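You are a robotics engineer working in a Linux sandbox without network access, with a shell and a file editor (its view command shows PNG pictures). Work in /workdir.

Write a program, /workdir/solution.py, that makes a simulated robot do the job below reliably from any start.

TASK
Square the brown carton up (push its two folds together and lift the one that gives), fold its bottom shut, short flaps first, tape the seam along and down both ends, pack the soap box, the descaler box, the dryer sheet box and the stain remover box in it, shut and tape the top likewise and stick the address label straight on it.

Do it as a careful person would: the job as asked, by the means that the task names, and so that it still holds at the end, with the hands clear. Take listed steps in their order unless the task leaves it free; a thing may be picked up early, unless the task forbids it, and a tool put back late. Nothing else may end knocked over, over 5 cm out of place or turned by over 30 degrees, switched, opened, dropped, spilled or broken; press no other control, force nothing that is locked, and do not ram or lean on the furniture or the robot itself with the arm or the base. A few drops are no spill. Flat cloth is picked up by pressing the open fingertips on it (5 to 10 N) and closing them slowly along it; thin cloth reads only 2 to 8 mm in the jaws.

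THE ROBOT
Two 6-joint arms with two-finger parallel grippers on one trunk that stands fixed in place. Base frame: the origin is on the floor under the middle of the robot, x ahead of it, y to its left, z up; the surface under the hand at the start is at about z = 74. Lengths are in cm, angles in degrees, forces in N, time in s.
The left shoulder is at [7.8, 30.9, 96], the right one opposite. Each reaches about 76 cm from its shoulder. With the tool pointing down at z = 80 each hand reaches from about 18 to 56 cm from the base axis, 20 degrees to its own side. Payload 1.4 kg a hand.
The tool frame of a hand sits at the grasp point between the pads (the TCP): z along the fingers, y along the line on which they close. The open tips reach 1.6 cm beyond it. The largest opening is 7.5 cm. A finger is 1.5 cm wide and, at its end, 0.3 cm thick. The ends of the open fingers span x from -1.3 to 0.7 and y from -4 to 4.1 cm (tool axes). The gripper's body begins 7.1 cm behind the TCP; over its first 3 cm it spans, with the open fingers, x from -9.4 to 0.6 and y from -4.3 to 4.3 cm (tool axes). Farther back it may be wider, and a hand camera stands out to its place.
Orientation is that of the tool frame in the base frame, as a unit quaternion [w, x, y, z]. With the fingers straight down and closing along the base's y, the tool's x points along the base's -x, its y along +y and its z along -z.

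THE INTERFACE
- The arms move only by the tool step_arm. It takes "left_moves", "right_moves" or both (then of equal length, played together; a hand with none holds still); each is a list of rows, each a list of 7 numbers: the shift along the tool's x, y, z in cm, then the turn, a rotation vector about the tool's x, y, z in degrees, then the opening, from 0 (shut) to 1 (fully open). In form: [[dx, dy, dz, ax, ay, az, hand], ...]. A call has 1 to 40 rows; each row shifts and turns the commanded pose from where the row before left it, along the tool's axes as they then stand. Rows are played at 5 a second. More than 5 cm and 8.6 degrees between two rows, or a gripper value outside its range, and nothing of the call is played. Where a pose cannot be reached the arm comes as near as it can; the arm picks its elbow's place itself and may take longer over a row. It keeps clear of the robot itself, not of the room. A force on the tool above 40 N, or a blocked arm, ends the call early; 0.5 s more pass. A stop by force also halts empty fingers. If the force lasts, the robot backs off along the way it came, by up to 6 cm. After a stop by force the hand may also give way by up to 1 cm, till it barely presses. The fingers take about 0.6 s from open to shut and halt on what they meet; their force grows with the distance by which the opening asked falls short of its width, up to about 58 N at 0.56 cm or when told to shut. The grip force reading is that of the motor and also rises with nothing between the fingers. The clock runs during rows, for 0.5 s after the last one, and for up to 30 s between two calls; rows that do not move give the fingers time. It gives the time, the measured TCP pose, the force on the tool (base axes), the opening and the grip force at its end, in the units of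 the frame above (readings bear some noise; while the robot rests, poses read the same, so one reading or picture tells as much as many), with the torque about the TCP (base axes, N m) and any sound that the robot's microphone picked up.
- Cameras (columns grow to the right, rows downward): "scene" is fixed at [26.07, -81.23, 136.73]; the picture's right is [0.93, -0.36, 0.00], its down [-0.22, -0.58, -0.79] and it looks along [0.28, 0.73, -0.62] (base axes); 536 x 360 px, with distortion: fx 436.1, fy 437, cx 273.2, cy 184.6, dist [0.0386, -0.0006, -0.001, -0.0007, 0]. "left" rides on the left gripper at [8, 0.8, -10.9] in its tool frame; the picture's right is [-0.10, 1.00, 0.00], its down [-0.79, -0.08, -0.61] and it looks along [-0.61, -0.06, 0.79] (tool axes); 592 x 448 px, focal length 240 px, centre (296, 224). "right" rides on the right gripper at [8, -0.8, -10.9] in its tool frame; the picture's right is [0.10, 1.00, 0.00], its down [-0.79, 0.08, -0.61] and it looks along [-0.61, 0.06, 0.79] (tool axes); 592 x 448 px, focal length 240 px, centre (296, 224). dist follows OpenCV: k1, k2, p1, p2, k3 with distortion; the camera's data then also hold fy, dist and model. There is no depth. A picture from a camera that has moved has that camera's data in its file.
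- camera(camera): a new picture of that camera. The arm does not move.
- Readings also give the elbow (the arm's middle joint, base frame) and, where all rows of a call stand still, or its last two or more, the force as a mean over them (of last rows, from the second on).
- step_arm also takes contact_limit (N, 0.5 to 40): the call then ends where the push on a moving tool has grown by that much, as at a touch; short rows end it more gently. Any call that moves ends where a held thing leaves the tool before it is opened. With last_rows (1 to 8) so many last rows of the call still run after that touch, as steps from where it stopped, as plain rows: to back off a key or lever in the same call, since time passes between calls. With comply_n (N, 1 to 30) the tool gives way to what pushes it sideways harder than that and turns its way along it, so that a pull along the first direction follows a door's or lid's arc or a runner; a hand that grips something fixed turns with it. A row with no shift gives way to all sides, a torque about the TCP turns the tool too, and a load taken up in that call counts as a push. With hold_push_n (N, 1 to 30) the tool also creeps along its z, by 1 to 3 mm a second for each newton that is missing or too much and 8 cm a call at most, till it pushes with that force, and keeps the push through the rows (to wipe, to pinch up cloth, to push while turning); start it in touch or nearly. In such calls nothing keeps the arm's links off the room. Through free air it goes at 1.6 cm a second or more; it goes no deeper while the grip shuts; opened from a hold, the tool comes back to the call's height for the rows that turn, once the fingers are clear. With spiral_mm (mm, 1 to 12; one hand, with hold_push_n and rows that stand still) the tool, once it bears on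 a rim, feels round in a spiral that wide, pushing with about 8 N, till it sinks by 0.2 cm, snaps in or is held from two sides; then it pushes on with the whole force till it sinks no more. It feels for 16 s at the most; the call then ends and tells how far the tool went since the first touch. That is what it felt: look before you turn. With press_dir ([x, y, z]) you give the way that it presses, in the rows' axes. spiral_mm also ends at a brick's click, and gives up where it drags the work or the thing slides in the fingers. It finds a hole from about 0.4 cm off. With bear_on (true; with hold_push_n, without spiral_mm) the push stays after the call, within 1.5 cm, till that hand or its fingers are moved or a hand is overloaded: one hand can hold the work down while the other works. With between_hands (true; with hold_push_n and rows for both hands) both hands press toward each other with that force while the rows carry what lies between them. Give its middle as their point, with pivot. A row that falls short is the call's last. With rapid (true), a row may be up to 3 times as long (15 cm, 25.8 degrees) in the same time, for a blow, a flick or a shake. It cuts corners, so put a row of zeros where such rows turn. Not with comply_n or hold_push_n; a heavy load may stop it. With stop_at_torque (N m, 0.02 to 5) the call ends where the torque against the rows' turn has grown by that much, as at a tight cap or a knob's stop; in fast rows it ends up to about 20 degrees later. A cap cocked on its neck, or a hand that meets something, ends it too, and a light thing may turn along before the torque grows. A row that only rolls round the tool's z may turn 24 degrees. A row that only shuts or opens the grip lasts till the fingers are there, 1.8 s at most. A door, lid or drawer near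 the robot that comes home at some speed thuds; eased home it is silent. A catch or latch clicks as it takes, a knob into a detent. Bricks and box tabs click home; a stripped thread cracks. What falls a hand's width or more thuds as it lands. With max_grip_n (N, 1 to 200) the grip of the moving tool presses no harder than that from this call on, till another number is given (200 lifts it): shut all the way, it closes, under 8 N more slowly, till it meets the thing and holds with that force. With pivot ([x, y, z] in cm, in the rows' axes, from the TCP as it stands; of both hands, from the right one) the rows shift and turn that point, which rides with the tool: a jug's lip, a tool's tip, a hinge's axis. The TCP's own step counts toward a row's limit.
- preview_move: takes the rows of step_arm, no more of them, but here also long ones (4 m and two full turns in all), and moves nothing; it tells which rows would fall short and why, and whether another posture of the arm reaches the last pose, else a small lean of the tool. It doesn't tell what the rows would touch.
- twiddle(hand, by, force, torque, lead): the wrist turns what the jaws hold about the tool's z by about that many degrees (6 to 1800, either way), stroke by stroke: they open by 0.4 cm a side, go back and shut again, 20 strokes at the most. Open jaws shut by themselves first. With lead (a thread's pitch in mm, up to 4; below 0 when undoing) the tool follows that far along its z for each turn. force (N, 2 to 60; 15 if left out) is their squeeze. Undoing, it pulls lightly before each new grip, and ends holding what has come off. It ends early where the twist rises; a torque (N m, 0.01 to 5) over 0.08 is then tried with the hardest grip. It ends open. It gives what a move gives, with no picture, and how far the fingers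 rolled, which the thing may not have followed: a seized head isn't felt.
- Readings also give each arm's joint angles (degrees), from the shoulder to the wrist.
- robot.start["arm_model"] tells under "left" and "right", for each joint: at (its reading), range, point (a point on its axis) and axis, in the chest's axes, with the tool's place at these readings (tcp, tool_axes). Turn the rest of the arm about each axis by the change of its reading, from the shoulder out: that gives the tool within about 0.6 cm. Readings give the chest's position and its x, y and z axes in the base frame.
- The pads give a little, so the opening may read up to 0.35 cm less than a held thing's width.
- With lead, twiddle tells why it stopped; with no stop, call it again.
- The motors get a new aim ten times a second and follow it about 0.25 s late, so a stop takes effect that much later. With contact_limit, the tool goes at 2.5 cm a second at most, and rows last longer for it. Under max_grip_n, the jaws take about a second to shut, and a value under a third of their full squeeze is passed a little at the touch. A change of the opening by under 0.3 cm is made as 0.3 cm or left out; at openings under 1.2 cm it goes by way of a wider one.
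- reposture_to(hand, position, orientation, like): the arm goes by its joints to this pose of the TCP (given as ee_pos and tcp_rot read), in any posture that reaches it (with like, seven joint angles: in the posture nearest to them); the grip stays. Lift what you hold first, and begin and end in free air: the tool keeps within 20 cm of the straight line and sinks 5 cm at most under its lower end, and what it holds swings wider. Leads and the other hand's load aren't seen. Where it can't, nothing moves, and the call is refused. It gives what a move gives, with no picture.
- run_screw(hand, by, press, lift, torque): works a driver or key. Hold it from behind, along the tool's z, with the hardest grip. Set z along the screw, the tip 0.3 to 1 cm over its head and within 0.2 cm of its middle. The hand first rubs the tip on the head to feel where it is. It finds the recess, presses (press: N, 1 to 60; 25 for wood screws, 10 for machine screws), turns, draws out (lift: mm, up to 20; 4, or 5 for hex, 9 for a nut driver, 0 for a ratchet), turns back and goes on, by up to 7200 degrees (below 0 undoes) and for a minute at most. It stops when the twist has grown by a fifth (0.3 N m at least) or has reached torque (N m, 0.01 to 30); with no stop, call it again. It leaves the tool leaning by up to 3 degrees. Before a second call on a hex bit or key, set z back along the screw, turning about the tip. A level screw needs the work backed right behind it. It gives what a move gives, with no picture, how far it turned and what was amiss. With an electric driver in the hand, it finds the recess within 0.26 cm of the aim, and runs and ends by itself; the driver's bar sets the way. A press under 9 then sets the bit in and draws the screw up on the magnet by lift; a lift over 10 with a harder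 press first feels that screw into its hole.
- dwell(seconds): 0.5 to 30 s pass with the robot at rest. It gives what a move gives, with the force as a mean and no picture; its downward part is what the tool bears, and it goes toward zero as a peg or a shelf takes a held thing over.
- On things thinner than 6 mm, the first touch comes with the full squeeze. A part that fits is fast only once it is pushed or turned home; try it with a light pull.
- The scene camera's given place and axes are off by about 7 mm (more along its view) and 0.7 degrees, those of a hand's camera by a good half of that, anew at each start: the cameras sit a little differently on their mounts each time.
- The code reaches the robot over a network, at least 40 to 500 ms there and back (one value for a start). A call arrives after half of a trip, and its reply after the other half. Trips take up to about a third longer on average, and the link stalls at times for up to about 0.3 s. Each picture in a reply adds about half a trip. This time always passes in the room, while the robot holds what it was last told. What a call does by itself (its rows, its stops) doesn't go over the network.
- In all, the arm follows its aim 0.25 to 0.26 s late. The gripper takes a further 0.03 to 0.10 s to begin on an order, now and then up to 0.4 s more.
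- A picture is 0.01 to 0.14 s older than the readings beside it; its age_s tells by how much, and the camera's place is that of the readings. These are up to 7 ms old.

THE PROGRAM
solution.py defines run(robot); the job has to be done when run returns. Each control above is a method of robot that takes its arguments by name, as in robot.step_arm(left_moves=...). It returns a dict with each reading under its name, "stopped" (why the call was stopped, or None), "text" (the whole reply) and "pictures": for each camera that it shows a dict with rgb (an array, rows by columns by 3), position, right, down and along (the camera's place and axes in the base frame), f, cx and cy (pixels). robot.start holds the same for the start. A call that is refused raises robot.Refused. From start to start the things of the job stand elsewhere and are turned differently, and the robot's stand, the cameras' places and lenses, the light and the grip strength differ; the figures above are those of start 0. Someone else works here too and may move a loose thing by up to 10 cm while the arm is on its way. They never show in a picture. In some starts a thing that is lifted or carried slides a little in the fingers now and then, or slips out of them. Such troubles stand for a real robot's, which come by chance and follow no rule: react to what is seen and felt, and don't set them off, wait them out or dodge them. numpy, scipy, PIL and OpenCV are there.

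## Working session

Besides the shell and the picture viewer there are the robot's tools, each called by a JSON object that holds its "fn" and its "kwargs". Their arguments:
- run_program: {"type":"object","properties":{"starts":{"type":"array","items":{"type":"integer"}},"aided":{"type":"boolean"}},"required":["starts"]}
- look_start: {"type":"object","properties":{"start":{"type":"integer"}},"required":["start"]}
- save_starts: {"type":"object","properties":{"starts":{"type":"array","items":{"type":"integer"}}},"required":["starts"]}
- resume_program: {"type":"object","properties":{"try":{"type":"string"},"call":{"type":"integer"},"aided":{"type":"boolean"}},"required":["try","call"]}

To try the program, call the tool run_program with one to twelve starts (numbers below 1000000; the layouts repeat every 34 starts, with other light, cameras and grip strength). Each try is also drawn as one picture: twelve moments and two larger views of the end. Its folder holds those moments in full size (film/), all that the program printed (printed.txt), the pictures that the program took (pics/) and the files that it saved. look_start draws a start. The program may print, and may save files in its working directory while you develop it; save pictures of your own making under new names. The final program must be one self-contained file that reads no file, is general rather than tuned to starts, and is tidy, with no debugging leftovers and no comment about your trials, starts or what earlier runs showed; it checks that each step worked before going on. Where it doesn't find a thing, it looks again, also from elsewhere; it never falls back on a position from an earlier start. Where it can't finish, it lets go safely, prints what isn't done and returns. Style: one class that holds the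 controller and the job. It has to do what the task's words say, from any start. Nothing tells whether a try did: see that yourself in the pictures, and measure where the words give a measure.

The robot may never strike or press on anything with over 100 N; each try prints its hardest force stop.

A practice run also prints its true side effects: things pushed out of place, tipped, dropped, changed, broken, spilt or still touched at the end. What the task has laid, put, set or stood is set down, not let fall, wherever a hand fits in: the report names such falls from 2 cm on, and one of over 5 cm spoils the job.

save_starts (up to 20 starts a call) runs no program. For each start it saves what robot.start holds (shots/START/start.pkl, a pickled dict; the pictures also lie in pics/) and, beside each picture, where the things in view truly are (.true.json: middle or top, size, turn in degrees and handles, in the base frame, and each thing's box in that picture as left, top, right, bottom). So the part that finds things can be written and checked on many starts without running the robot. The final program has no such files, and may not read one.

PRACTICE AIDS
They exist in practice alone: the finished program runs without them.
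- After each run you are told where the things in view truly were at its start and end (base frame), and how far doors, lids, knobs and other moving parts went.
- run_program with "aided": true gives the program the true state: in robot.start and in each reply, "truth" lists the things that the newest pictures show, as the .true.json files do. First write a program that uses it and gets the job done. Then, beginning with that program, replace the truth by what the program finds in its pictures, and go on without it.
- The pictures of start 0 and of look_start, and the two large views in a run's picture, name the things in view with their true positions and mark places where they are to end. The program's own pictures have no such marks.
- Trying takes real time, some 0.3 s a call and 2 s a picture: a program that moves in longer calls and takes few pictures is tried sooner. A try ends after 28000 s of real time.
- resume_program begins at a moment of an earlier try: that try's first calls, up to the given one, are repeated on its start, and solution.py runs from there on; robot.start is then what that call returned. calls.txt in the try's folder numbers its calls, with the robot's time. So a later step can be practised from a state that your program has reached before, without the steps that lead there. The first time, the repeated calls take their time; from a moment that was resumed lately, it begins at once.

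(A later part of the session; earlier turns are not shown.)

```bash
cd /workdir && cat src/c_control.py
```

```text
class Lost(RuntimeError):
    """What a hand held has left it."""


class Packer:
    def __init__(self, robot):
        self.robot = robot
        self.reading = robot.start
        self.errors = SimpleNamespace(mean=np.zeros(30), spread=np.diag(ERRORS**2))
        self.command = {hand: (*self.read_pose(hand), 1.0) for hand in OTHER}
        self.load = {hand: EMPTY for hand in OTHER}  # balls round what a hand holds
        self.obstacles = {}
        self.skew = FLAT_SKEW
        self.heard = ''
        self.sizes = dict(BOXES)  # length, width and height as the boxes lie
        self.casts = {}
        self.random = np.random.default_rng(0)
        for hand in OTHER:  # the offsets turn the tool much more than they shift it
            links = np.zeros((3, 30))
            links[:, OFFSETS[hand]] = jacobian(hand, inverse(hand, vec(40, MOUNT[hand][1] / 2, 86), down())[0])[3:]
            self.learn(links, np.full(3, 0.5), ZERO)

    # ------------------------------------------------------------------ moving

    def learn(self, links, play, value, doubt=0):
        """Take in that links @ errors, but for some play, has this value."""
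        mean, spread = self.errors.mean, self.errors.spread
        expected = links @ spread @ links.T + np.diag(play**2)
        gain = spread @ links.T @ np.linalg.inv(expected)
        self.errors = SimpleNamespace(mean=mean + gain @ (value - links @ mean),
                                      spread=spread + gain @ (doubt - expected) @ gain.T + 0.0003 * np.diag(ERRORS**2))

    def correct(self, hand, tcp, axes, sign=1):
        """The true pose that goes with a read one or, with sign -1, the other way round."""
        q = inverse(hand, tcp, axes)[0]
        (p0, p1), (r0, r1), _ = forward(hand, [q, q + sign * self.errors.mean[OFFSETS[hand]]])
        return tcp + p1 - p0, r1 @ r0.T @ axes

    def read_pose(self, hand):
        w, x, y, z = self.reading[hand + '_tcp_rot']
        return vec(*self.reading[hand + '_ee_pos']), Rotation.from_quat([x, y, z, w]).as_matrix()

    def pose(self, hand):
        return self.correct(hand, *self.read_pose(hand))

    def aim(self, hand, point=TIP):
        """Where the point is told to be, with the tool's axes and opening."""
        tcp, axes = self.correct(hand, *self.command[hand][:2])
        return tcp + axes @ point, axes, self.command[hand][2]

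    def tip(self, hand, point=TIP):
        tcp, axes = self.pose(hand)
        return tcp + axes @ point

    def gap(self, hand):
        return self.reading[hand + '_finger_gap']

    def force(self, hand):
        return vec(*self.reading[hand + '_force'])

    def play(self, paths, **options):
        """Play lists of (tcp, axes, opening), one entry a row. False if the robot was stopped."""
        first = 0
        while first < len(next(iter(paths.values()))):
            poses = {hand: [self.command[hand]] + path[first:first + 40] for hand, path in paths.items()}
            rows = {hand + '_moves': [np.r_[a[1].T @ (b[0] - a[0]), turn_between(a[1], b[1]), np.clip(b[2], 0, 1)].tolist()
                                      for a, b in zip(way, way[1:])] for hand, way in poses.items()}
            try:
                self.reading = self.robot.step_arm(**rows, **options)
            except self.robot.Refused as refusal:
                raise RuntimeError(f'a move was refused: {refusal}')
            self.heard += self.reading.get('heard') or ''
            ended = re.search(r'(?:stopped in|as far as the arm can:) row (\d+)', self.reading['text'])
            played = int(ended[1]) if ended else 40
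            first += played
            for hand, way in poses.items():
                self.command[hand] = way[min(played, len(way) - 1)]
            if self.reading['stopped']:
                for hand in OTHER:
                    self.command[hand] = (*self.read_pose(hand), self.command[hand][2])
                    if len(self.load[hand]) and f'({hand} hand): the held thing left' in self.reading['stopped']:
                        self.load[hand] = EMPTY
                        raise Lost(f'the {hand} hand lost what it held')
                return False
        return True

    def move(self, left=None, right=None, step=3, turn=7, wait=0, point=TIP, **options):
        """Straight moves through waypoints (place of the point, axes, opening); None keeps a part."""
        ways = {hand: way if isinstance(way, list) else [way]
                for hand, way in ((LEFT, left), (RIGHT, right)) if way is not None}
        paths, wanted = {hand: [] for hand in ways}, {hand: self.aim(hand, point) for hand in ways}
        for index in range(max(map(len, ways.values()))):
            legs = {}
            for hand, way in ways.items():
                p, axes, opening = wanted[hand] = [old if new is None else new for new, old in
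                                                   zip((*way[min(index, len(way) - 1)], None, None), wanted[hand])]
                p0, r0, g0 = (paths[hand] or [self.command[hand]])[-1]
                p1, r1 = self.correct(hand, p - axes @ point, axes, -1)
                legs[hand] = p0 + r0 @ point, p1 + r1 @ point - p0 - r0 @ point, r0, turn_between(r0, r1), g0, opening - g0
            count = max(max(norm(shift) / step, norm(rotvec) / turn, (norm(shift) + np.radians(norm(rotvec)) * norm(point)) / 4.9, 1)
                        for _, shift, _, rotvec, _, _ in legs.values())
            for hand, (p, shift, axes, rotvec, opening, widening) in legs.items():
                for t in np.linspace(0, 1, int(np.ceil(count - 1e-6)) + 1)[1:]:
                    turned = axes @ spin(rotvec * t)
                    paths[hand].append((*within_reach(hand, p + shift * t - turned @ point, turned), opening + widening * t))
        return self.play({hand: path + path[-1:] * wait for hand, path in paths.items()}, **options)

    def reach(self, hand, *way, step=1.5, free=1):
        """Go through the waypoints, making good at each what the friction of the joints leaves."""
        lag = ZERO
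        for p, *rest in way:
            for attempt in range(3):
                self.move(**{hand: (p + lag, *rest)}, step=step, turn=4.5 * step, wait=1)
                error = (p - self.tip(hand)) * free
                if norm(error) < 0.5:
                    break
                lag = np.clip(lag + 0.8 * error, -3, 3)

    def grip(self, hand, opening, **options):
        return self.move(**{hand: (None, None, opening)}, wait=2, **options)

    def feel_table(self, hand):
        """Learn the hand's height from a fingertip that is pressed on the table."""
        tcp, axes = self.read_pose(hand)
        corner = min((vec(x, side * (self.gap(hand) / 2 + 0.3), TIP[2]) for x in (-1, 0.6) for side in (-1, 1)), key=lambda c: axes[2] @ c)
        links = np.zeros((1, 30))
        links[0, OFFSETS[hand]] = jacobian(hand, inverse(hand, tcp, axes)[0], corner)[5]
        height = self.tip(hand, corner)[2]
        self.trace(f'table {hand} {height - TABLE:.2f} lag {height - self.aim(hand, corner)[0][2]:.2f}')
        if height - self.aim(hand, corner)[0][2] > 0.6 and abs(height - TABLE) < 1.2:
            self.learn(links, vec(0.12), vec(TABLE - tcp[2] - axes[2] @ corner))

    def balls(self, hand, joints, opening):
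        """Centres and radii of balls that cover the arm, the hand and its load."""
        fingers = FINGER_BALLS + vec(0, 3.75 * opening, 0, 0)
        tool = np.vstack([fingers, fingers * vec(1, -1, 1, 1), HAND_BALLS, self.load[hand]])
        tcp, axes, links = forward(hand, joints)
        centres = tcp[..., None, :] + tool[:, :3] @ np.swapaxes(axes, -1, -2)
        return np.concatenate([centres, links], -2), np.r_[tool[:, 3], LINK_RADII]

    def posture(self, hand, p, axes, point=TIP):
        """The joint angles that bring the point to p, and how far the motors then are from their limits."""
        q, margin = inverse(hand, p - axes @ point, axes)
        read = q - self.errors.mean[OFFSETS[hand]]
        return q, margin + min((read - LOWEST).min(), (HIGHEST - read).min()) - min((q - LOWEST).min(), (HIGHEST - q).min())

    def joints(self, hand):
        return inverse(hand, *self.command[hand][:2])[0] + self.errors.mean[OFFSETS[hand]]

    def clearance(self, hand, joints, opening, ignore=()):
        """Distance of the arm in these postures from everything known."""
        centres, radii = self.balls(hand, joints, opening)
        room = np.full(centres.shape[:-1], 20.0)
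        if 'arm' not in ignore:
            other, other_radii = self.balls(OTHER[hand], self.joints(OTHER[hand]), self.command[OTHER[hand]][2])
            flat = centres.reshape(-1, 3)
            squares = (flat**2).sum(1)[:, None] + (other**2).sum(1) - 2 * flat @ other.T
            room = (np.sqrt(np.maximum(squares, 0)) - other_radii).min(1).reshape(room.shape) - 1.5
        if 'table' not in ignore:
            room = np.minimum(room, centres[..., 2] - TABLE)
        room = np.minimum(room, box_distance(centres, *TRUNK, *[box for name, box in self.obstacles.items() if name not in ignore]))
        return (room - radii).min(-1)

    def route(self, hand, goal, opening):
        """Joint corners of a short way to the goal posture that keeps clear of things, or None."""
        start = self.joints(hand)
        weight = vec(1, 1, 1, 0.5, 0.4, 0.25)
        allowed = min(1.5, self.clearance(hand, np.array([start, goal]), opening).min() - 0.4)

        def rate(vias):
            ends = np.broadcast_to([start, goal], (len(vias), 2, 6))
            corners = np.concatenate([ends[:, :1], vias, ends[:, 1:]], 1)
            legs = np.diff(corners, axis=1)
            lengths = norm(legs * weight)
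            samples = corners[:, :-1, None] + legs[:, :, None] * np.linspace(0, 1, 13)[1:, None]
            room = self.clearance(hand, samples.reshape(-1, 6), opening).reshape(samples.shape[:3])
            nearness = (np.maximum(3.5 - room, 0).mean(2) * lengths).sum(1)
            worst, top = room.min((1, 2)), forward(hand, corners)[0][..., 2].max(1)
            return lengths.sum(1) + 3 * nearness + 150 * np.maximum(allowed - worst, 0) + 4 * top * bool(len(self.load[hand])), worst

        best = start + (goal - start) * vec(0.25, 0.5, 0.75)[:, None]
        (cost,), (worst,) = rate(best[None])
        for attempt in range(24):
            if worst > 3 or (attempt >= 8 and worst >= allowed):
                break
            spread = (20, 14, 10, 7, 5, 12, 4, 3)[attempt % 8] / weight
            noise = self.random.normal(size=(50, 3, 6)) * 0.5 + self.random.normal(size=(50, 1, 6)) * 0.7
            vias = np.clip(best + noise * spread * self.random.random((50, 3, 1)), LOWEST + 7, HIGHEST - 7)
            costs, worsts = rate(vias)
            i = costs.argmin()
            if costs[i] < cost:
                best, cost, worst = vias[i], costs[i], worsts[i]
        return np.vstack([start, best, goal]) if worst >= allowed else None

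    def travel(self, hand, p, axes, opening=None, point=TIP, speed=1.0):
        """Go through free air to a pose, round whatever is in the way."""
        opening = self.command[hand][2] if opening is None else opening
        goal, margin = self.posture(hand, p, axes, point)
        corners = self.route(hand, goal, max(opening, self.command[hand][2])) if margin > -3 else None
        if corners is None:
            raise RuntimeError(f'the {hand} arm has no clear way to {np.round(p)}')
        fine = np.vstack([corners[0]] + [np.linspace(a, b, 40)[1:] for a, b in zip(corners, corners[1:])])
        tcp, r, _ = forward(hand, fine)
        turned = np.degrees(Rotation.from_matrix(np.swapaxes(r[:-1], 1, 2) @ r[1:]).magnitude())
        rows = np.r_[0, np.cumsum(np.maximum(norm(np.diff(tcp, axis=0)) / 4.2, turned / 7.8) / speed + 1e-6)]
        picks = np.linspace(0, rows[-1], int(rows[-1]) + 2)[1:]
        tcp, r, _ = forward(hand, np.column_stack([np.interp(picks, rows, joint) for joint in fine.T]))
        if not self.move(**{hand: [(*pose, opening) for pose in zip(tcp, r)]}, step=4.9, turn=8.5, point=ZERO):
            raise RuntimeError(f'the {hand} arm was stopped on its way')
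```

```bash
cd /workdir && sed -n 1,520p src/e_job.py
```

```text
    # ------------------------------------------------------------------ the carton's state

    def choose_spot(self):
        """Where the carton is worked on: in reach of both hands, on the table and clear of the gun."""
        self.spot = (np.clip(self.table_edge + 12, 41, 45), np.clip(self.gun[1] + 19.5, -21, -16))
        self.lying_spot = (np.clip(self.table_edge + 21, 43.5, 46), -16)
        self.folding_spot = (max(self.table_edge + 9.2, 39), max(self.table_edge - 43, -13), FOLD_YAW)

    def set_carton(self, centre=None, axes=None, skew=None, upper=None, lower=None):
        """Note the carton's pose, its skew from square and the flap angles at its two ends."""
        for name, value in (('centre', centre), ('axes', axes), ('skew', skew), ('upper', upper), ('lower', lower)):
            if value is not None:
                setattr(self, name, value)
        high, low = (HALF_HIGH + 0.3 + FLAP * max(0, cos(min(flaps))) for flaps in (self.upper, self.lower))
        half = vec(HALF_LONG + 0.2 + HALF_SHORT * abs(sin(self.skew)), HALF_SHORT * cos(self.skew) + 0.3, (high + low) / 2)
        self.obstacles['carton'] = (self.centre + self.axes[:, 2] * (high - low) / 2, self.axes, half)

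    def at(self, u, v, w):
        """A point of the carton, measured from the middle between the upper short flaps' hinges."""
        return self.centre + self.axes @ vec(u + v * sin(self.skew), v * cos(self.skew), w + SHORT_HINGE)

    def choose(self, hand, options, poses, ignore=(), room=1.5):
        """Of the (cost, option) pairs, the best one whose poses (tip, axes, opening) are in reach and clear."""
        best, best_cost = None, np.inf
        for cost, option in sorted(options, key=lambda pair: pair[0]):
            trouble = 0
            for p, axes, opening in poses(option):
                q, margin = self.posture(hand, p, axes)
                gap = self.clearance(hand, q, opening, ignore) if margin > 2 else -np.inf
                trouble = max(trouble, 0.015 * max(0, 18 - margin)**2 + 3 * max(0, room - gap)**2)
                if cost + trouble >= best_cost:
                    break
            else:
                best, best_cost = option, cost + trouble
        self.chosen_cost = best_cost
        return best

    def need(self, hand, *choice, **how):
        option = self.choose(hand, *choice, **how)
        if option is None:
            raise RuntimeError(f'the place is out of the {hand} hand\'s reach')
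        return option

    # ------------------------------------------------------------------ squaring up

    def square_up(self):
        for spread in (1.45, 1.0, 1.9, 0.6, 1.45, 2.3):
            if self.open_tube(spread):
                return
            self.find_flat_carton()
            self.clear_space()
        raise RuntimeError('the folds did not give')

    def open_tube(self, spread):
        """Push the folds together, lift the right one and bend the creases past square."""
        frame, left_fold = self.fold_frame()

        def place(x, y, z):
            return left_fold + frame @ vec(x, y, z)

        options = [(0.1 * abs(x) + 0.04 * abs(tilt - 35) + 0.05 * abs(ahead), (x, rot(X, -tilt) @ down(0, ahead)))
                   for x in (0, -1.5, 1.5, -3, 3) for tilt in (35, 28, 42) for ahead in (0, 10, -10)]
        x, left_tool = self.need(LEFT, options, lambda o: [(place(o[0], y, 0.3), frame @ o[1], 0) for y in (0, 1.5)], ('carton', 'table', 'arm'))
        options = [(0.1 * ahead + 0.3 * (25 - tilt), rot(X, tilt) @ down(0, ahead)) for tilt in (25, 20, 15) for ahead in (0, 8, 16, 24, 32)]
        right_tool = self.need(RIGHT, options, lambda tool: [(place(x / 2, y, z), frame @ tool, 0.2) for y, z in ((-38, 6), (-37, 1), (-24, 16))],
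                               ('carton', 'table', 'arm'), 0.5)
        corner = TIP + (spread / 2 + 0.3) * Y
        seam = (spread + 0.6) * right_tool[2, 1]

        def left(y, force):
            return pushing(LEFT, place(x, y, 0.2), frame @ left_tool, frame @ force)

        def right(y, z, force):
            p, axes = pushing(RIGHT, place(x / 2, y, z), frame @ right_tool, frame @ force, point=corner)
            return p + axes @ (TIP - corner), axes

        self.travel(RIGHT, place(x / 2, -37.7, 6), frame @ right_tool, spread / 7.5, corner)
        self.travel(LEFT, place(x, 1.5, 6), frame @ left_tool, 0)
        planned = left_fold
        if not self.glance(LEFT, RIGHT):
            return False
        self.set_carton(skew=FLAT_SKEW)
        frame, left_fold = self.fold_frame()
        if norm(left_fold - planned) > 3:
            return False
        self.move([left(1.5, Z), left(1.5, -6 * Z)], [right(-37.7, seam + 1, ZERO), right(-37.7, seam, -6 * Z)], step=1, wait=1)
        self.feel_table(LEFT)
        self.feel_table(RIGHT)
        self.move([left(0, -2 * Y - 5 * Z), left(0, -10 * Y - 4 * Z)],
                  [right(-35.8, seam, 2 * Y - 4 * Z), right(-35.4, seam, 10 * Y - 3 * Z)], step=0.6, wait=2)
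        start, contact = frame.T @ (self.tip(LEFT) - left_fold), frame.T @ (self.tip(RIGHT, corner) - left_fold)

        def arc(angle, force, radius=15):
            p = contact + vec(0, 15 - radius * cos(angle), radius * sin(angle) - 15 * sin(2))
            return p[1], p[2], force * (start - p) * vec(0, 1, 1) / norm(start - p)

        # Each stage: the angles with their forces, and the distance of the tips below which one has slipped.
        for steps, least in (([], 33.3), ([(2, 27)], 32), ([(6, 27), (12, 27)], 31.5), ([(20, 22), (32, 15)], 30.5)):
            moved = not steps or self.move([left(start[1], (2 - force) * Y - 4 * Z) for _, force in steps], [right(*arc(*s)) for s in steps], step=1, wait=2)
            self.trace(f'span {norm(self.tip(RIGHT, corner) - self.tip(LEFT)):.1f}')
            if not moved or norm(self.tip(RIGHT, corner) - self.tip(LEFT)) < least:
                self.leave_folds()
                return False
        steps = [(45, 8), (60, 4), (75, 2), (90, 1), (105, 1), (118, 1)]
        self.move([left(start[1], -force * Y - 3 * Z) for _, force in steps], [right(*arc(a, f, 14.5)) for a, f in steps], step=1.2, wait=1)
        aside = self.need(LEFT, [(0.1 * back, place(x - back, 14, 12)) for back in (0, 4, 8, 12, 16)],
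                          lambda p: [(p, frame @ left_tool, 0)], ('carton', 'arm'))
        self.move(left=[(place(x, 5, 6), frame @ left_tool), (aside, None)])
        self.move(right=[right(*arc(a, 0, 14)[:2], -3 * Z) for a in (126, 134, 140)], step=1, wait=10)
        self.move(right=[right(*arc(a, 0, radius)) for a, radius in ((130, 14.5), (118, 14.8), (106, 15.2), (94, 16), (78, 17.5), (55, 19))], step=1.5)
        self.set_carton(place(0, -11, HALF_SHORT), skew=6)
        self.see_carton(skews=(0, -12, 12, 24))
        return True

    def fold_frame(self):
        """Axes of the flat carton, y towards its left fold, and the middle of that fold."""
        frame = rot(Z, heading(self.axes[:, 0]) - 90)
        return frame, vec(*self.centre[:2], TABLE) + sum(CREASES) * frame[:, 1]

    def leave_folds(self):
        outward = self.axes[:, 0]
        self.move(*[[(self.tip(hand) + side * outward + rise * Z, self.pose(hand)[1]) for rise in (0, 8)]
                    for hand, side in ((LEFT, 1), (RIGHT, -1))], step=1.5)

    def bring_to_work_spot(self):
        """Slide the lying tube, held low between the fingertips, to the free part of the table."""
        yaw, foot = heading(self.axes[:, 0]), HALF_SHORT * sin(self.skew)
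        start, goal = vec(*self.centre[:2], TABLE + 1.6) + self.axes[:, 0] * foot, vec(*self.lying_spot, TABLE + 1.6)
        if norm(goal - start) > 2.5 or abs(yaw - FOLD_YAW) > 5:
            self.carry([(start + (goal - start) * t, yaw + (FOLD_YAW - yaw) * t, 0, 5) for t in (0, 0.33, 0.67, 1)], self.skew)
            self.set_carton(vec(goal[0], goal[1] - foot, self.centre[2]), rot(Z, FOLD_YAW) @ rot(X, -90))
            self.see_carton(skews=(0, -12, 12))

    def stand_up(self):
        """Lift the lying tube by its upper bottom flap and stand it on its other end."""
        frame = rot(Z, heading(self.axes[:, 0]) - 90)
        reach = HALF_HIGH + FLAP
        pivot = vec(*self.centre[:2], TABLE) + frame @ vec(reach, -1, 0)
        edge = vec(-2 * reach, 0, 2 * HALF_SHORT * cos(self.skew) - 0.2)

        def tool(pitch):
            return frame @ rot(Y, pitch - 90) @ down(90, 33)

        def scoop(pitch):
            opening = 1 - pitch / 50
            return (pivot + frame @ (rot(Y, pitch) @ edge + rot(Y, 45) @ vec(3.7, 0, 3.75 * opening)), tool(45), opening)

        first = scoop(0)[0] - 1.2 * Z
        self.travel(RIGHT, first + vec(-8, -1.5, 3.5), tool(45), 1)
        self.reach(RIGHT, (first + vec(-5.5, -1, 2.5),), (first,))
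        self.move(right=[scoop(pitch) for pitch in range(5, 46, 5)], step=2, wait=1)
        self.grip(RIGHT, 0)
        if not 0.15 < self.gap(RIGHT) < 0.6:
            raise RuntimeError('the flap was missed')
        held = scoop(45)[0]
        self.set_carton(vec(self.folding_spot[0], -13, TABLE + reach), rot(Z, FOLD_YAW))
        end = self.at(CREASES[1] * sin(self.skew) - 1, -7.5, 4)
        self.move(right=[(held + vec(-3, 0, 2), tool(53)), (end + vec(-2, 0, 3.5), tool(75)),
                         (end + 1.2 * Z, self.axes @ rot(X, -4) @ down(0, 33))], step=1.5, turn=4, wait=1)
        self.move(right=(end, None), step=1, wait=1)
        self.leave_far_flap()
        self.see_carton()

    # ------------------------------------------------------------------ folding

    def fold(self, hand, hinge, inward, tool, end, hold, force=2.5, ease=11, angle=0):
        """Push a flap over with the fingertips, following it round, while the other hand holds the carton.

        tool(angle) gives the hand's axes and its place along the hinge, hold(angle) the other hand's
        place, axes and moment. Easing off now and then lets a flap that rubs square the tube.
        Returns the angle reached.
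        """
        other, along, radius, pad = OTHER[hand], np.cross(Z, inward), 5.9, 0.5
        eased = stalls = radial_fix = side_fix = 0
        hold_fix = ZERO

        def ray(a):
            return inward * sin(a) + Z * cos(a)

        def aim(a, push):
            p = hinge + ray(a) * radius - ray(a + 90) * pad + along * side
            goal, r = pushing(hand, p, axes, push, max_lag=12)
            return p, (goal + ray(a) * radial_fix + along * side_fix, r, 0)

        while angle < end - 4:
            target = min(end, angle + (10 if angle < 30 else 18))
            axes, side = tool(target)
            push = force * ray((angle + target) / 2 + 90)
            p, goal = aim(target, push)
            held, held_axes, moment = hold(target)
            reaction = -push * vec(1, 1, 0)
            p_other, r_other = pushing(other, held, held_axes, reaction - 2 * Z * (angle > 30), np.cross(p - held, reaction) + moment)
            ways = {hand: goal, other: (p_other + hold_fix, r_other, 0)}
            if not self.move(**ways, step=1.2, turn=5, wait=1):
                force -= 3
            drift = (self.tip(other) - held) * vec(1, 1, 0)
            hold_fix = hold_fix - 0.6 * drift
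            d = self.tip(hand) - hinge - drift
            found_radius = np.sqrt(max(1, (d @ inward)**2 + d[2]**2 - pad**2))
            found = heading((d[2], d @ inward)) + heading((found_radius, pad))
            force = np.clip(force + 2 * np.radians(target - found) * radius, 0, 12 if found < 55 else 16)
            radial_fix = np.clip(radial_fix + 0.6 * (radius - found_radius), -1.5, 1.5)
            side_fix += 0.5 * (side - d @ along)
            self.trace(f'fold t{target:.0f} a{found:.0f} r{found_radius:.1f} f{force:.1f}')
            stalls = stalls + 1 if found < angle + 3 else 0
            angle = max(found, 0)
            if found_radius < 3.6:
                return 0
            if stalls >= (5 if angle < end - 12 else 2):
                break
            if force > ease and angle > max(30, eased + 8):
                eased, force = angle, force - 2
                self.move(**{**ways, hand: aim(angle, 2 * inward)[1]}, step=2, wait=2)
        return angle

    def far_flap_grip(self, angle, u=7.3):
        """Where the left hand pinches the far flap, near its left end."""
        flap = self.axes @ rot(X, -angle)
        return self.at(0, -7.5, 0.35) + flap @ vec(u, -0.15, 4), flap @ down(180, 75)

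    def far_flap_angle(self):
        normal = self.axes.T @ self.pose(LEFT)[1][:, 1]
        return wrap(-heading(normal[1:]), 180)

    def pinch_far_flap(self):
        """Take the far flap with the right hand and bring the carton to where its flaps are folded."""
        for attempt in range(3):
            p, axes = self.at(-5, -7.5, 3.3), self.axes @ down(0, 33)
            self.travel(RIGHT, p - 7 * axes[:, 2], self.axes @ rot(X, -18) @ down(0, 33), 0.7)
            self.reach(RIGHT, (p, axes))
            self.grip(RIGHT, 0, max_grip_n=200)
            if 0.15 < self.gap(RIGHT) < 0.6:
                break
            self.leave_far_flap()
            self.see_carton()
        else:
            raise RuntimeError('the far flap was missed')
        x, y, yaw = self.folding_spot
        self.set_carton(vec(x, y, self.centre[2]) + rot(Z, yaw) @ X * CREASES[1] * sin(self.skew), rot(Z, yaw))
        # The open tube hangs just clear of the table, so that it is free to square itself.
        p = self.at(-5, -7.5, 3.3 + 0.3 * (self.lower != SHUT))
        axes = self.axes @ down(0, 33)
        self.reach(RIGHT, (p, axes), step=1, free=X + Y)
        self.move(right=(p - 0.3 * self.axes[:, 1], axes), step=1, wait=1)
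        self.see_carton([LEFT])

    def leave_far_flap(self):
        self.grip(RIGHT, 0.6)
        self.move(right=(self.tip(RIGHT) - 7 * self.pose(RIGHT)[1][:, 2], self.axes @ rot(X, -18) @ down(0, 33)))

    def crease_left_flap(self):
        """Pinch the left flap and roll it inwards, which also squares the open tube."""
        skew, hinge = self.skew, self.at(CREASES[0], 0, 0)

        def grip(angle, back=0, tilt=None):
            flap = self.axes @ rot(Z, -skew * max(0, 1 - angle / 25)) @ rot(Y, -angle)
            axes = flap @ down(-90, tilt or outward)
            return hinge + flap @ vec(0.15, 6.5 - (tilt or outward) / 4, 4.7) - back * axes[:, 2], axes

        outward = self.need(RIGHT, [(0.5 * (tilt - 28), tilt) for tilt in (28, 32, 36, 42)],
                            lambda tilt: [(*grip(self.upper[0], 5, tilt), 0.6)], ('carton', 'arm'))
        self.travel(RIGHT, *grip(self.upper[0], 5), 0.6)
        self.reach(RIGHT, grip(self.upper[0]))
        self.grip(RIGHT, 0, max_grip_n=200)
        if 0.15 < self.gap(RIGHT) < 0.6:
            self.move(right=[pushing(RIGHT, *grip(angle), -2.5 * Z, -self.axes[:, 1] * min(2 * angle, 35))
                             for angle in np.linspace(self.upper[0], 53, 6)[1:]], step=1, turn=3, wait=4)
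            self.move(right=grip(26))
            self.set_carton(skew=np.clip(skew, -4, 4), upper=(24, 0, 0, 0))
        self.grip(RIGHT, 0.4)
        self.move(right=grip(self.upper[0], 5.5))
        self.see_carton()

    def fold_left_flap(self):
        """Push the left flap over close to the far wall, which the right hand holds."""
        lever, skew = 1.9, self.skew
        held, g = (*self.aim(RIGHT)[:2], ZERO), self.axes

        def tool(a):
            return g @ down(200, np.interp(a, (25, 70), (52, 33))), np.interp(a, (58, 90), (7.5 - lever, 3.2))

        self.travel(LEFT, self.at(17, lever - 6, 7), tool(0)[0], 0)
        self.move(left=pushing(LEFT, self.at(11.3, lever - 7.5, 5.9), tool(0)[0], -g[:, 0]), step=1.2, wait=1)
        self.set_carton(self.centre + g @ vec(-sin(skew), 1 - cos(skew), 0) * CREASES[1], skew=0)
        if self.fold(LEFT, self.at(HALF_LONG, 0, 0), -g[:, 0], tool, 125, lambda a: held) > 100:
            self.move(left=(None, None), wait=110)
            self.move(left=[(self.at(7, 1, 3), tool(0)[0]), (self.at(15, 0, 7), None)], right=held[:2])
            self.reach(RIGHT, (held[0] - 0.3 * Z * (self.lower != SHUT), held[1]), step=1)
            self.set_carton(upper=(66, 0, 0, 0))
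            return True
        self.move(left=[(self.tip(LEFT) + 3 * g[:, 0] + Z, tool(0)[0]), (self.at(17, -3, 7), None)], right=held[:2])
        self.leave_far_flap()
        self.see_carton(skews=(0, -12, 12, 24))
        return False

    def fold_flaps(self):
        """Fold the short flaps, then crease the long ones over them."""
        for attempt in range(3):
            if self.lower != SHUT or attempt:
                self.crease_left_flap()
            self.pinch_far_flap()
            if self.fold_left_flap():
                break
        else:
            raise RuntimeError('the left flap stuck')
        self.hand_over_far_flap()
        self.fold_right_flap()
        self.fold_far_flap()

    def hand_over_far_flap(self):
        """The left hand takes the far flap, which frees the right one for the right flap."""
        g, held = self.axes, self.tip(RIGHT)
        self.move(left=(*self.far_flap_grip(0, 15), 0.6))
        self.reach(LEFT, self.far_flap_grip(0, 12.5), self.far_flap_grip(0), step=2)
        self.move(left=(None, None, 0), right=(None, None, 0.5), wait=3, max_grip_n=200)
        self.move(right=[(held + g @ vec(-1, 0, 2.5), g @ down(-15, 30)), (held + g @ vec(-3, 0, 5.5), g @ down(-35, 35)),
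                         (self.at(-15, -4, 9), g @ down(-35, 50), 0)])

    def hold_far_flap(self):
        """See to it that the left hand pinches the far flap."""
        for attempt in range(4):
            if 0.15 < self.gap(LEFT) < 0.6:
                return
            self.grip(LEFT, 0.4)
            self.move(left=(self.tip(LEFT) - 7 * self.pose(LEFT)[1][:, 2], None))
            self.see_carton()
            angle = self.upper[2]
            self.travel(LEFT, *self.far_flap_grip(angle, 15), 0.5)
            self.reach(LEFT, self.far_flap_grip(angle, 12.5), self.far_flap_grip(angle), step=2)
            self.grip(LEFT, 0, max_grip_n=200)
        raise RuntimeError('the far flap was missed')

    def fold_right_flap(self):
        def tool(a):
            return (self.axes @ down(np.interp(a, (40, 80), (-30, -8)), np.interp(a, (25, 70), (50, 36))),
                    np.interp(a, (40, 90), (-3, 0.6)))

        for attempt in range(4):
            self.hold_far_flap()
            held = (self.tip(LEFT), self.aim(LEFT)[1], ZERO)
            self.travel(RIGHT, self.at(-15, -4, 9), self.axes @ down(-35, 50), 0)
            self.glance(LEFT, RIGHT)
            self.reach(RIGHT, (self.at(-11.8, -3, 5.9),))
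            hinge = self.at(-HALF_LONG, -1.5, 0) + 1.5 * self.axes[:, 1]
            if self.fold(RIGHT, hinge, self.axes[:, 0], tool, 104, lambda a: held) > 88:
                return
            self.move(left=held[:2], right=[(self.tip(RIGHT) + self.axes @ vec(-3, 0, 4), tool(30)[0]), (self.at(-15, -4, 9), None)], step=2)
        raise RuntimeError('the right flap stuck')

    def roll_far_flap(self, angle):
        return pushing(LEFT, *self.far_flap_grip(angle), -4 * Z, -42 * self.axes[:, 0])

    def fold_far_flap(self):
        """Tipped a little, the far flap keeps one short flap down while the other is pressed; then it goes over both."""
        tool, u, end = self.axes @ down(-8, 36), self.axes[:, 0], -1
        for attempt in range(5):
            for angle in ((30, 47) if attempt else (20,)):
                self.move(left=self.roll_far_flap(angle), step=1, turn=4, wait=1)
                self.trace(f'tipped {self.far_flap_angle():.0f}')
                if self.far_flap_angle() < angle - 8 or self.gap(LEFT) > 0.5:
                    self.move(left=self.roll_far_flap(20), step=1, turn=4)
                    break
            else:
                if attempt:
                    self.move(right=[(self.at(5 * end, 0.6, 3), tool), (self.at(0, 2, 9), self.axes @ down(-30, 40))], step=2)
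                    self.set_carton(upper=(86, 86, 45, 0))
                    return
            self.move(right=[(self.at(5 * end, 0.6, 5.5), tool), (self.at(-5.5 * end, 0.6, 5.5), None)], step=2)
            end = -end
            self.fold(RIGHT, self.at(HALF_LONG * end, 0, 0), -u * end, lambda a: (tool, -0.6 * end), 99,
                      lambda a: (*self.far_flap_grip(18), -36 * u), force=4, ease=20, angle=54)
        raise RuntimeError('the far flap stuck')

    def turn_for_taping(self):
        """Turn the carton by its far flap, so that each hand has its own side of the seam."""
        self.travel(RIGHT, vec(self.spot[0] - 6, self.spot[1] - 20, 99), down(20, 35), 1)
        start, yaw = self.centre, heading(self.axes[:, 0])
        goal = vec(min(self.spot[0] + 1, 44), self.spot[1], start[2])
        way = []
        for t in (0.25, 0.5, 0.75, 1):
            self.set_carton(start + (goal - start) * t, rot(Z, yaw + (TAPE_YAW - yaw) * t))
            way.append(pushing(LEFT, *self.far_flap_grip(45), ZERO, -25 * self.axes[:, 0]))
        self.move(left=way, step=1.5, turn=4, wait=2)
        self.see_carton([RIGHT])

    def fold_near_flap(self):
        """Push the near flap flat while the far one gives way to it, and keep it there."""
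        def tool(a):
            return self.axes @ down(-58, np.interp(a, (30, 80), (50, 38))), 0

        def giving_way(a):
            angle = np.interp(a, (35, 65), (64, 42))
            return (*self.far_flap_grip(angle), -self.axes[:, 0] * (angle - 35))

        for attempt in range(3):
            self.hold_far_flap()
            self.travel(RIGHT, self.at(-2.5, 11, 9), tool(0)[0], 0)
            self.move(left=self.roll_far_flap(64), step=1, turn=4)
            self.reach(RIGHT, (self.at(-1.5, 9, 6.5),))
            if self.fold(RIGHT, self.at(-1.5, 7.5, 0.35), -self.axes[:, 1], tool, 90, giving_way, force=4, ease=20) > 74:
                return
            self.move(right=[(self.tip(RIGHT) + self.axes @ vec(0, 3, 3), tool(0)[0]), (self.at(-2.5, 11, 9), None)], step=2)
            self.see_carton([RIGHT], flaps=[(60, 20)])
        raise RuntimeError('the near flap stuck')

    def shut_far_flap(self):
        """The left hand lets go of the far flap and takes over the holding of both long flaps."""
        self.move(left=self.far_flap_grip(37), step=1, turn=4)
        self.grip(LEFT, 0.3)
        self.move(left=[self.far_flap_grip(37, 13), (self.at(15, -3, 7), self.axes @ down(180, 55), 1)])
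        self.press_long_flaps(-1.2)
        self.move(right=[(self.tip(RIGHT) + Z, self.pose(RIGHT)[1]), (self.at(-6, 6, 7), None)], step=2)
        self.set_carton(upper=SHUT)

    def press_long_flaps(self, v):
        """Come down on the long flaps with the left hand's jaws across the seam, starting so far to the near side."""
        across, aside = self.axes @ down(180, 42), ZERO
        self.move(left=(self.at(8, v, 8.5), across, 1))
        self.reach(LEFT, (self.at(HOLD, v, 6.5),))
        for shift, height, opening, force in ((0.8, 4.4, 1, 1), (0.4, 3.4, 1, 4), (0, 2.2, 0.85, 8), (0, 0.9, 0.45, 16)):
            goal = self.at(HOLD, shift * v, height)
            self.move(left=(*pushing(LEFT, goal + aside, across, -force * (Z + 0.2 * self.axes[:, 0]), max_lag=11), opening), step=1, wait=1)
            aside = aside + 0.8 * self.axes[:, 1] * ((goal - self.tip(LEFT)) @ self.axes[:, 1])

    # ------------------------------------------------------------------ taping

    def set_gun(self, x, y, yaw):
        """Note where the gun's roll lies and the heading from its handle to its head."""
        self.gun = vec(x, y, yaw)
        for name, (middle, half) in GUN_PARTS.items():
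            self.obstacles[name] = (*self.on_gun(middle), half)

    def on_gun(self, point, axes=np.eye(3), pose=None):
        """A point and axes of the lying gun, in the base frame."""
        x, y, yaw = self.gun if pose is None else pose
        frame = rot(Z, yaw)
        return vec(x, y, TABLE + GUN_HEIGHT) + (point - ROLL) @ frame.T, frame @ axes

    def gun_trouble(self, grip, pose):
        """How awkward it is for the right hand to take the lying gun in this grip; inf where it cannot."""
        p, axes = self.on_gun(*GUN_GRIPS[grip], pose)
        q, margin = self.posture(RIGHT, p, axes)
        margin = min(margin, self.posture(RIGHT, p - 6 * axes[:, 2], axes)[1] + 4)
        if margin < 4 or self.clearance(RIGHT, q, 1, (*GUN_PARTS, 'table', 'arm')) < 0.5:
            return np.inf
        others = [box for name, box in self.obstacles.items() if name not in GUN_PARTS]
        room = (box_distance(self.on_gun(GUN_BALLS[:, :3], pose=pose)[0], *others) - GUN_BALLS[:, 3]).min()
        borne = sample(self.on_table, (pose + 6 * RING - GRID[0, 0])[:, 1::-1]).mean()
        return 0.02 * max(0, 18 - margin)**2 + 2 * max(0, 2.5 - room)**2 + 60 * (1 - borne)

    def plan_gun_way(self, arrival):
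        """The easiest way to move the lying gun, as a list of (grip, pose); arrival gives the cost of ending so."""
        turns = round(360 / GUN_STEP[2])
        x, y, yaw = map(round, (self.gun - self.gun_home) / GUN_STEP)
        first, troubles = (x, y, yaw % turns), {}
        queue = [(0, False, [(grip, *first)]) for grip in range(len(GUN_GRIPS))]

        def held(node):
            return node[0], self.gun if node[1:] == first else self.gun_home + GUN_STEP * node[1:]

        while queue:
            cost, arrived, way = heapq.heappop(queue)
            grip, x, y, yaw = node = way[-1]
            if arrived:
                return [held(node) for node in way]
            if node in troubles:
                continue
            trouble = troubles[node] = self.gun_trouble(*held(node))
            if trouble == np.inf:
                continue
            cost += trouble * (0.5 if len(way) > 1 and way[-2][0] == grip else 2)
            steps = [((i * i + j * j + k * k)**0.5 * (1.3 if grip else 1), (grip, x + i, y + j, (yaw + k) % turns))
                     for i, j, k in product((-1, 0, 1), repeat=3)]
            for more, onward in steps + [(9 + trouble, (other, x, y, yaw)) for other in range(len(GUN_GRIPS))]:
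                if onward not in troubles:
                    heapq.heappush(queue, (cost + more, False, way + [onward]))
            if (more := arrival(*held(node))) < np.inf:
                heapq.heappush(queue, (cost + more + trouble, True, way))
        raise RuntimeError('the tape gun is out of reach')

    def gun_aim(self, roller, gun_axes, force=ZERO, borne=1):
        """Aim for the roller of the held gun; the hand bears this share of its weight."""
        axes = gun_axes @ self.held_gun.T
        weight = Z * GUN_WEIGHT * borne
        return pushing(RIGHT, roller, axes, force + weight, np.cross(gun_axes @ (GUN_MASS_CENTRE - ROLLER), weight), self.roller)

    def over_table(self, rise, borne=1):
        """Aim that holds the gun flat, so high over where it is noted to lie."""
        return self.gun_aim(*self.on_gun(ROLLER + rise * Z), borne=borne)

    def grasp_gun(self, grip):
        """Look at the gun from close by and take its handle. False if it lies elsewhere or was missed."""
        expected, (p, axes) = self.gun, self.on_gun(*grip)
        above = self.need(RIGHT, [(0.3 * (10 - back) + 0.2 * abs(aside), p - back * axes[:, 2] + aside * axes[:, 0])
                                  for back in (10, 8, 6) for aside in (0, 3, -3)], lambda p: [(p, axes, 1)], GUN_PARTS)
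        self.travel(RIGHT, above, axes, 1)
        self.see_gun()
        if norm(wrap(self.gun - expected) / GUN_STEP) > 0.7:
            return False
        p, axes = self.on_gun(*grip)
        self.reach(RIGHT, (p - 5 * axes[:, 2], axes), (p, None))
        self.grip(RIGHT, 0, max_grip_n=200)
        self.held_gun = grip[1].T
        self.roller = self.held_gun @ (ROLLER - grip[0]) + TIP
        if 1.7 < self.gap(RIGHT) < 2.7:
            self.load[RIGHT] = np.column_stack([(GUN_BALLS[:, :3] - ROLLER) @ self.held_gun.T + self.roller, GUN_BALLS[:, 3]])
            return True
        self.release_gun()
        return False

    def release_gun(self):
        self.load[RIGHT] = EMPTY
        self.set_gun(*self.gun)
        self.grip(RIGHT, 1)
        self.move(right=(self.tip(RIGHT) - 7 * self.aim(RIGHT)[1][:, 2], None))

    def lay_gun_down(self):
        self.move(right=[self.over_table(0.5), self.over_table(0, 0)], point=self.roller, step=1, wait=2)
        self.release_gun()
```

```bash
cd /workdir && cat src/a_base.py src/b_things.py
```

```text
"""Set up a flat carton, tape its bottom, pack four boxes, tape its top and label it.

Lengths are in cm, angles in degrees and forces in N, all in the base frame.
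"""
import heapq
import re
from contextlib import suppress
from itertools import product, takewhile
from types import SimpleNamespace

import cv2
import numpy as np
from scipy.linalg import block_diag
from scipy.spatial.transform import Rotation

X, Y, Z = np.eye(3)
ZERO, EMPTY = np.zeros(3), np.zeros((0, 4))
LEFT, RIGHT = 'left', 'right'
OTHER = {LEFT: RIGHT, RIGHT: LEFT}
TABLE = 74.0


def vec(*values):
    return np.array(values, float)


def norm(v):
    return np.linalg.norm(v, axis=-1)


def sin(deg):
    return np.sin(np.radians(deg))


def cos(deg):
    return np.cos(np.radians(deg))


def heading(v):
    return np.degrees(np.arctan2(v[1], v[0]))


def wrap(deg, period=360):
    return (deg + period / 2) % period - period / 2


def spin(rotvec):
    return cv2.Rodrigues(np.radians(np.asarray(rotvec, float)))[0]


def rot(axis, deg):
    return spin(axis * deg)


def turn_between(a, b):
    """Rotation vector from a to b, in the axes of a."""
    return np.degrees(Rotation.from_matrix(a.T @ b).as_rotvec())


def down(yaw=0, tilt=0, roll=0):
    """Tool pointing down, tilted towards the heading yaw; without roll the camera is behind."""
    return rot(Z, yaw) @ rot(Y, 180 - tilt) @ rot(Z, roll)


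# The arms. Joints: yaw, shoulder, elbow, wrist pitch, wrist swing, roll.
MOUNT = {LEFT: vec(6, 30, 96), RIGHT: vec(6, -30, 96)}
UPPER_ARM, FOREARM, ELBOW_OFFSET, WRIST = 26.4, 24.5, 6.0, 7.4
FLANGE = vec(4.4, 0, 16.62)
LOWEST, HIGHEST = vec(-148, -88, 25, -88, -88, -118), vec(148, 118, 175, 88, 88, 118)
STIFFNESS = vec(80, 80, 80, 10, 10, 10) * 100  # N cm per radian
MOST_LAG = (32, 15)  # turn and shift behind its aim at which an arm is not yet taken for blocked
TIP = vec(-0.3, 0, 1.6)
FINGER_BALLS = vec((-0.3, 0.2, 0.7, 1), (-0.9, 0.5, -1.5, 1.5), (-1.8, 0.9, -4, 2.3))
HAND_BALLS = vec((-2, 2.2, -8.3, 2.7), (-2, -2.2, -8.3, 2.7), (-7, 2.2, -8.3, 2.7), (-7, -2.2, -8.3, 2.7),
                 (-4.4, 0, -12.5, 3.5), (-4.4, 0, -16.6, 4), (1, 0, -11.6, 1.6), (4.5, 0, -11.6, 1.6),
                 (8.6, 0, -11.7, 2.4))
LINK_RADII = vec(4, 3.2, 4, 3.3, 3.3, 3.5, 4.5, 4, 4)
# What is learnt from pictures and touches: the offsets of the joints and of the cameras' mounts.
OFFSETS = {LEFT: slice(0, 6), RIGHT: slice(6, 12)}
MOUNTS = {'scene': slice(12, 18), LEFT: slice(18, 24), RIGHT: slice(24, 30)}
ERRORS = vec(*(1.2, 2, 2.5, 2.5, 2.5, 1.5) * 2, *(0.5,) * 5, 0.9, *(0.3, 0.3, 0.3, 0.2, 0.2, 0.4) * 2)
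TRUNK = [(vec(0, 0, 88.3), np.eye(3), vec(15.3, 40, 1.2))] + [(p - 3 * Z, np.eye(3), vec(5, 5, 4.5)) for p in MOUNT.values()]


def forward(hand, joints):
    """TCP position, tool axes and points along the links, for one posture or many."""
    q = np.moveaxis(np.asarray(joints, float), -1, 0)
    s, c = sin(q), cos(q)
    outward = np.stack([c[0], s[0], 0 * s[0]], -1)

    def ray(angle):
        return sin(angle)[..., None] * outward + cos(angle)[..., None] * Z

    forearm, pitch = ray(q[1] + q[2]), q[1] + q[2] + q[3]
    shoulder = MOUNT[hand] + 2 * outward
    elbow = shoulder + UPPER_ARM * ray(q[1])
    wrist = elbow + FOREARM * forearm + ELBOW_OFFSET * ray(q[1] + q[2] - 90)
    ahead, under, side = ray(pitch), ray(pitch + 90), np.stack([-s[0], c[0], 0 * s[0]], -1)
    swung = c[4, ..., None] * side + s[4, ..., None] * ahead
    axes = np.stack([c[5, ..., None] * under + s[5, ..., None] * swung, c[5, ..., None] * swung - s[5, ..., None] * under,
                     c[4, ..., None] * ahead - s[4, ..., None] * side], -1)
    links = ([wrist + 3.7 * ahead, wrist + WRIST * ahead - 5.3 * under] + [wrist - d * forearm for d in (0, 7, 14, 21)]
             + [shoulder + t * (elbow - shoulder) for t in (1, 0.7, 0.4)])
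    return wrist + WRIST * ahead + axes @ FLANGE, axes, np.stack(links, -2)


def inverse(hand, tcp, axes):
    """Joint angles for a TCP pose, and how far they stay inside their limits."""
    w = tcp - axes @ FLANGE - MOUNT[hand]
    yaw = heading(w)
    m = rot(Z, -yaw) @ axes
    pitch = (heading((m[2, 2], m[0, 2])) + 90) % 360 - 90
    out, up = np.hypot(w[0], w[1]) - 2 - WRIST * sin(pitch), w[2] - WRIST * cos(pitch)
    span, lower = np.hypot(out, up), np.hypot(FOREARM, ELBOW_OFFSET)
    bend = np.degrees(np.arccos(np.clip((span**2 - UPPER_ARM**2 - lower**2) / (2 * UPPER_ARM * lower), -1, 1)))
    shoulder = heading((up, out)) - heading((UPPER_ARM + lower * cos(bend), lower * sin(bend)))
    elbow = bend + heading((FOREARM, ELBOW_OFFSET))
    q = vec(yaw, shoulder, elbow, pitch - shoulder - elbow,
            -np.degrees(np.arcsin(np.clip(m[1, 2], -1, 1))), heading((m[1, 1], m[1, 0])))
    return q, min((q - LOWEST).min(), (HIGHEST - q).min()) - 5 * max(0, span - UPPER_ARM - lower)


def within_reach(hand, tcp, axes):
    """The pose itself or, where joints would be at their ends, the one that the arm takes instead."""
    q, margin = inverse(hand, tcp, axes)
    return (tcp, axes) if margin > 1 else forward(hand, np.clip(q, LOWEST + 1, HIGHEST - 1))[:2]


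def jacobian(hand, joints, point=ZERO):
    """Turn of the tool and shift of a point on it, for a degree of each joint."""
    tcp, r, _ = forward(hand, np.vstack([joints, joints + 0.01 * np.eye(6)]))
    at = tcp + r @ point
    return np.vstack([Rotation.from_matrix(r[1:] @ r[0].T).as_rotvec(degrees=True).T, (at[1:] - at[0]).T]) / 0.01


def pushing(hand, p, axes, force, moment=ZERO, point=TIP, max_lag=30):
    """Aim at which the soft arm, with its point held at p, exerts this force and moment (N cm)."""
    q = inverse(hand, p - axes @ point, axes)[0]
    rates = jacobian(hand, q, point)
    lag = np.degrees(np.r_[moment, np.degrees(force)] @ rates / STIFFNESS)
    excess = max(1, np.abs(lag).max() / max_lag, norm(rates[:3] @ lag) / MOST_LAG[0], norm(rates[3:] @ lag) / MOST_LAG[1])
    tcp, r, _ = forward(hand, q + lag / excess)
    return tcp + r @ point, r


def box_distance(points, *boxes):
    """Distance of each point from the nearest of the boxes (centre, axes, half size)."""
    centres, axes, halves = map(np.array, zip(*boxes))
    d = np.abs(np.swapaxes(axes, 1, 2) @ (points.reshape(-1, 3).T - centres[..., None])) - halves[..., None]
    return (np.sqrt((np.maximum(d, 0)**2).sum(1)) + np.minimum(d.max(1), 0)).min(0).reshape(points.shape[:-1])


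# The carton: u along its long side, v along its short side, w along the tube.
HALF_LONG, HALF_SHORT, HALF_HIGH, FLAP, CARD = 10.65, 7.6, 5.05, 7.4, 0.35
CREASES = (10.5, 7.5)  # u and v of the upright creases, on the walls' inner faces
SHORT_HINGE, LID = 4.7, 0.6  # short flaps' hinges above the middle; shut flaps' top above those hinges
FLAT_SKEW = 88
OPEN, TENT, SHUT = (0, 0, 0, 0), (86, 86, 36, 44), (90, 90, 90, 90)  # flap angles: left, right, far, near
FOLD_YAW, TAPE_YAW = 90, 128
HOLD = 6.5  # u at which the left hand holds the long flaps shut

BOXES = {'soap box': vec(8.2, 5.0, 3.2), 'descaler box': vec(8.0, 4.8, 4.2),
         'dryer sheet box': vec(8.5, 5.2, 3.6), 'stain remover box': vec(7.5, 4.0, 3.6)}

# The tape gun, from a point on its handle: x towards the head, z up while it lies.
ROLLER, ROLL, GUN_MASS_CENTRE = vec(23.5, -3.3, 0), vec(13.2, 2.55, 0), vec(12, 1, 0)
GUN_WEIGHT, GUN_HEIGHT = 4.5, 2.9
HANDLE, HUB = (vec(1.25, 0, 0), vec(7.2, 1.1, 1.4)), (2.45, 3.75)
GUN_PARTS = {'handle': HANDLE, 'roll': (ROLL, vec(5.2, 5.2, 2.9)), 'roller': (vec(21, -1.5, 0), vec(4, 3.2, 2.9))}
GUN_BALLS = vec((-5, 0, 0, 2), (-1, 0, 0, 2), (6, 0, 0, 2), (*ROLL, 5.8), (19, -1, 0, 3), (*ROLLER, 2.7))
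# Grips on its handle: the first is the one for taping, the others serve to slide it about.
GUN_GRIPS = [(vec(5.5, 0, -2), down(0, 20, 180)), (vec(3.5, 0, -2), down(0, 35)), (vec(1.5, 0, -2), down(0, 8)),
             (vec(-1, 0, -1.6), down(0, 55)), (vec(3, 0, -2), down(180, 45))]
GUN_STEP = vec(3.5, 3.5, 20)

LABEL = vec(11.4, 7.6, 0.1)
LABEL_HEIGHT, LABEL_SIDE = 7.5, 2.9
FEEDER = (vec(2.6, 0, -3.75), vec(5.9, 6, 3.75))  # from the label's middle, x away from its free end


def working_gun(yaw, lean):
    """Axes of the gun standing on its roller, its handle leaning towards the heading yaw."""
    return rot(Z, yaw) @ rot(Y, lean) @ np.column_stack([-Z, -X, Y])



PARKED = {LEFT: (vec(25, 48, 98), down(35, 10)), RIGHT: (vec(22, -55, 99), down(-55, 15))}
BOX_GRIP, FLOOR = 25, 0.8
GRID = vec(*[[(x, y, TABLE) for y in range(-72, 51)] for x in range(12, 91)])
FOOT = vec(*[(x, y, 0) for x in (-1, -0.5, 0, 0.5, 1) for y in (-1, 0, 1)])
```

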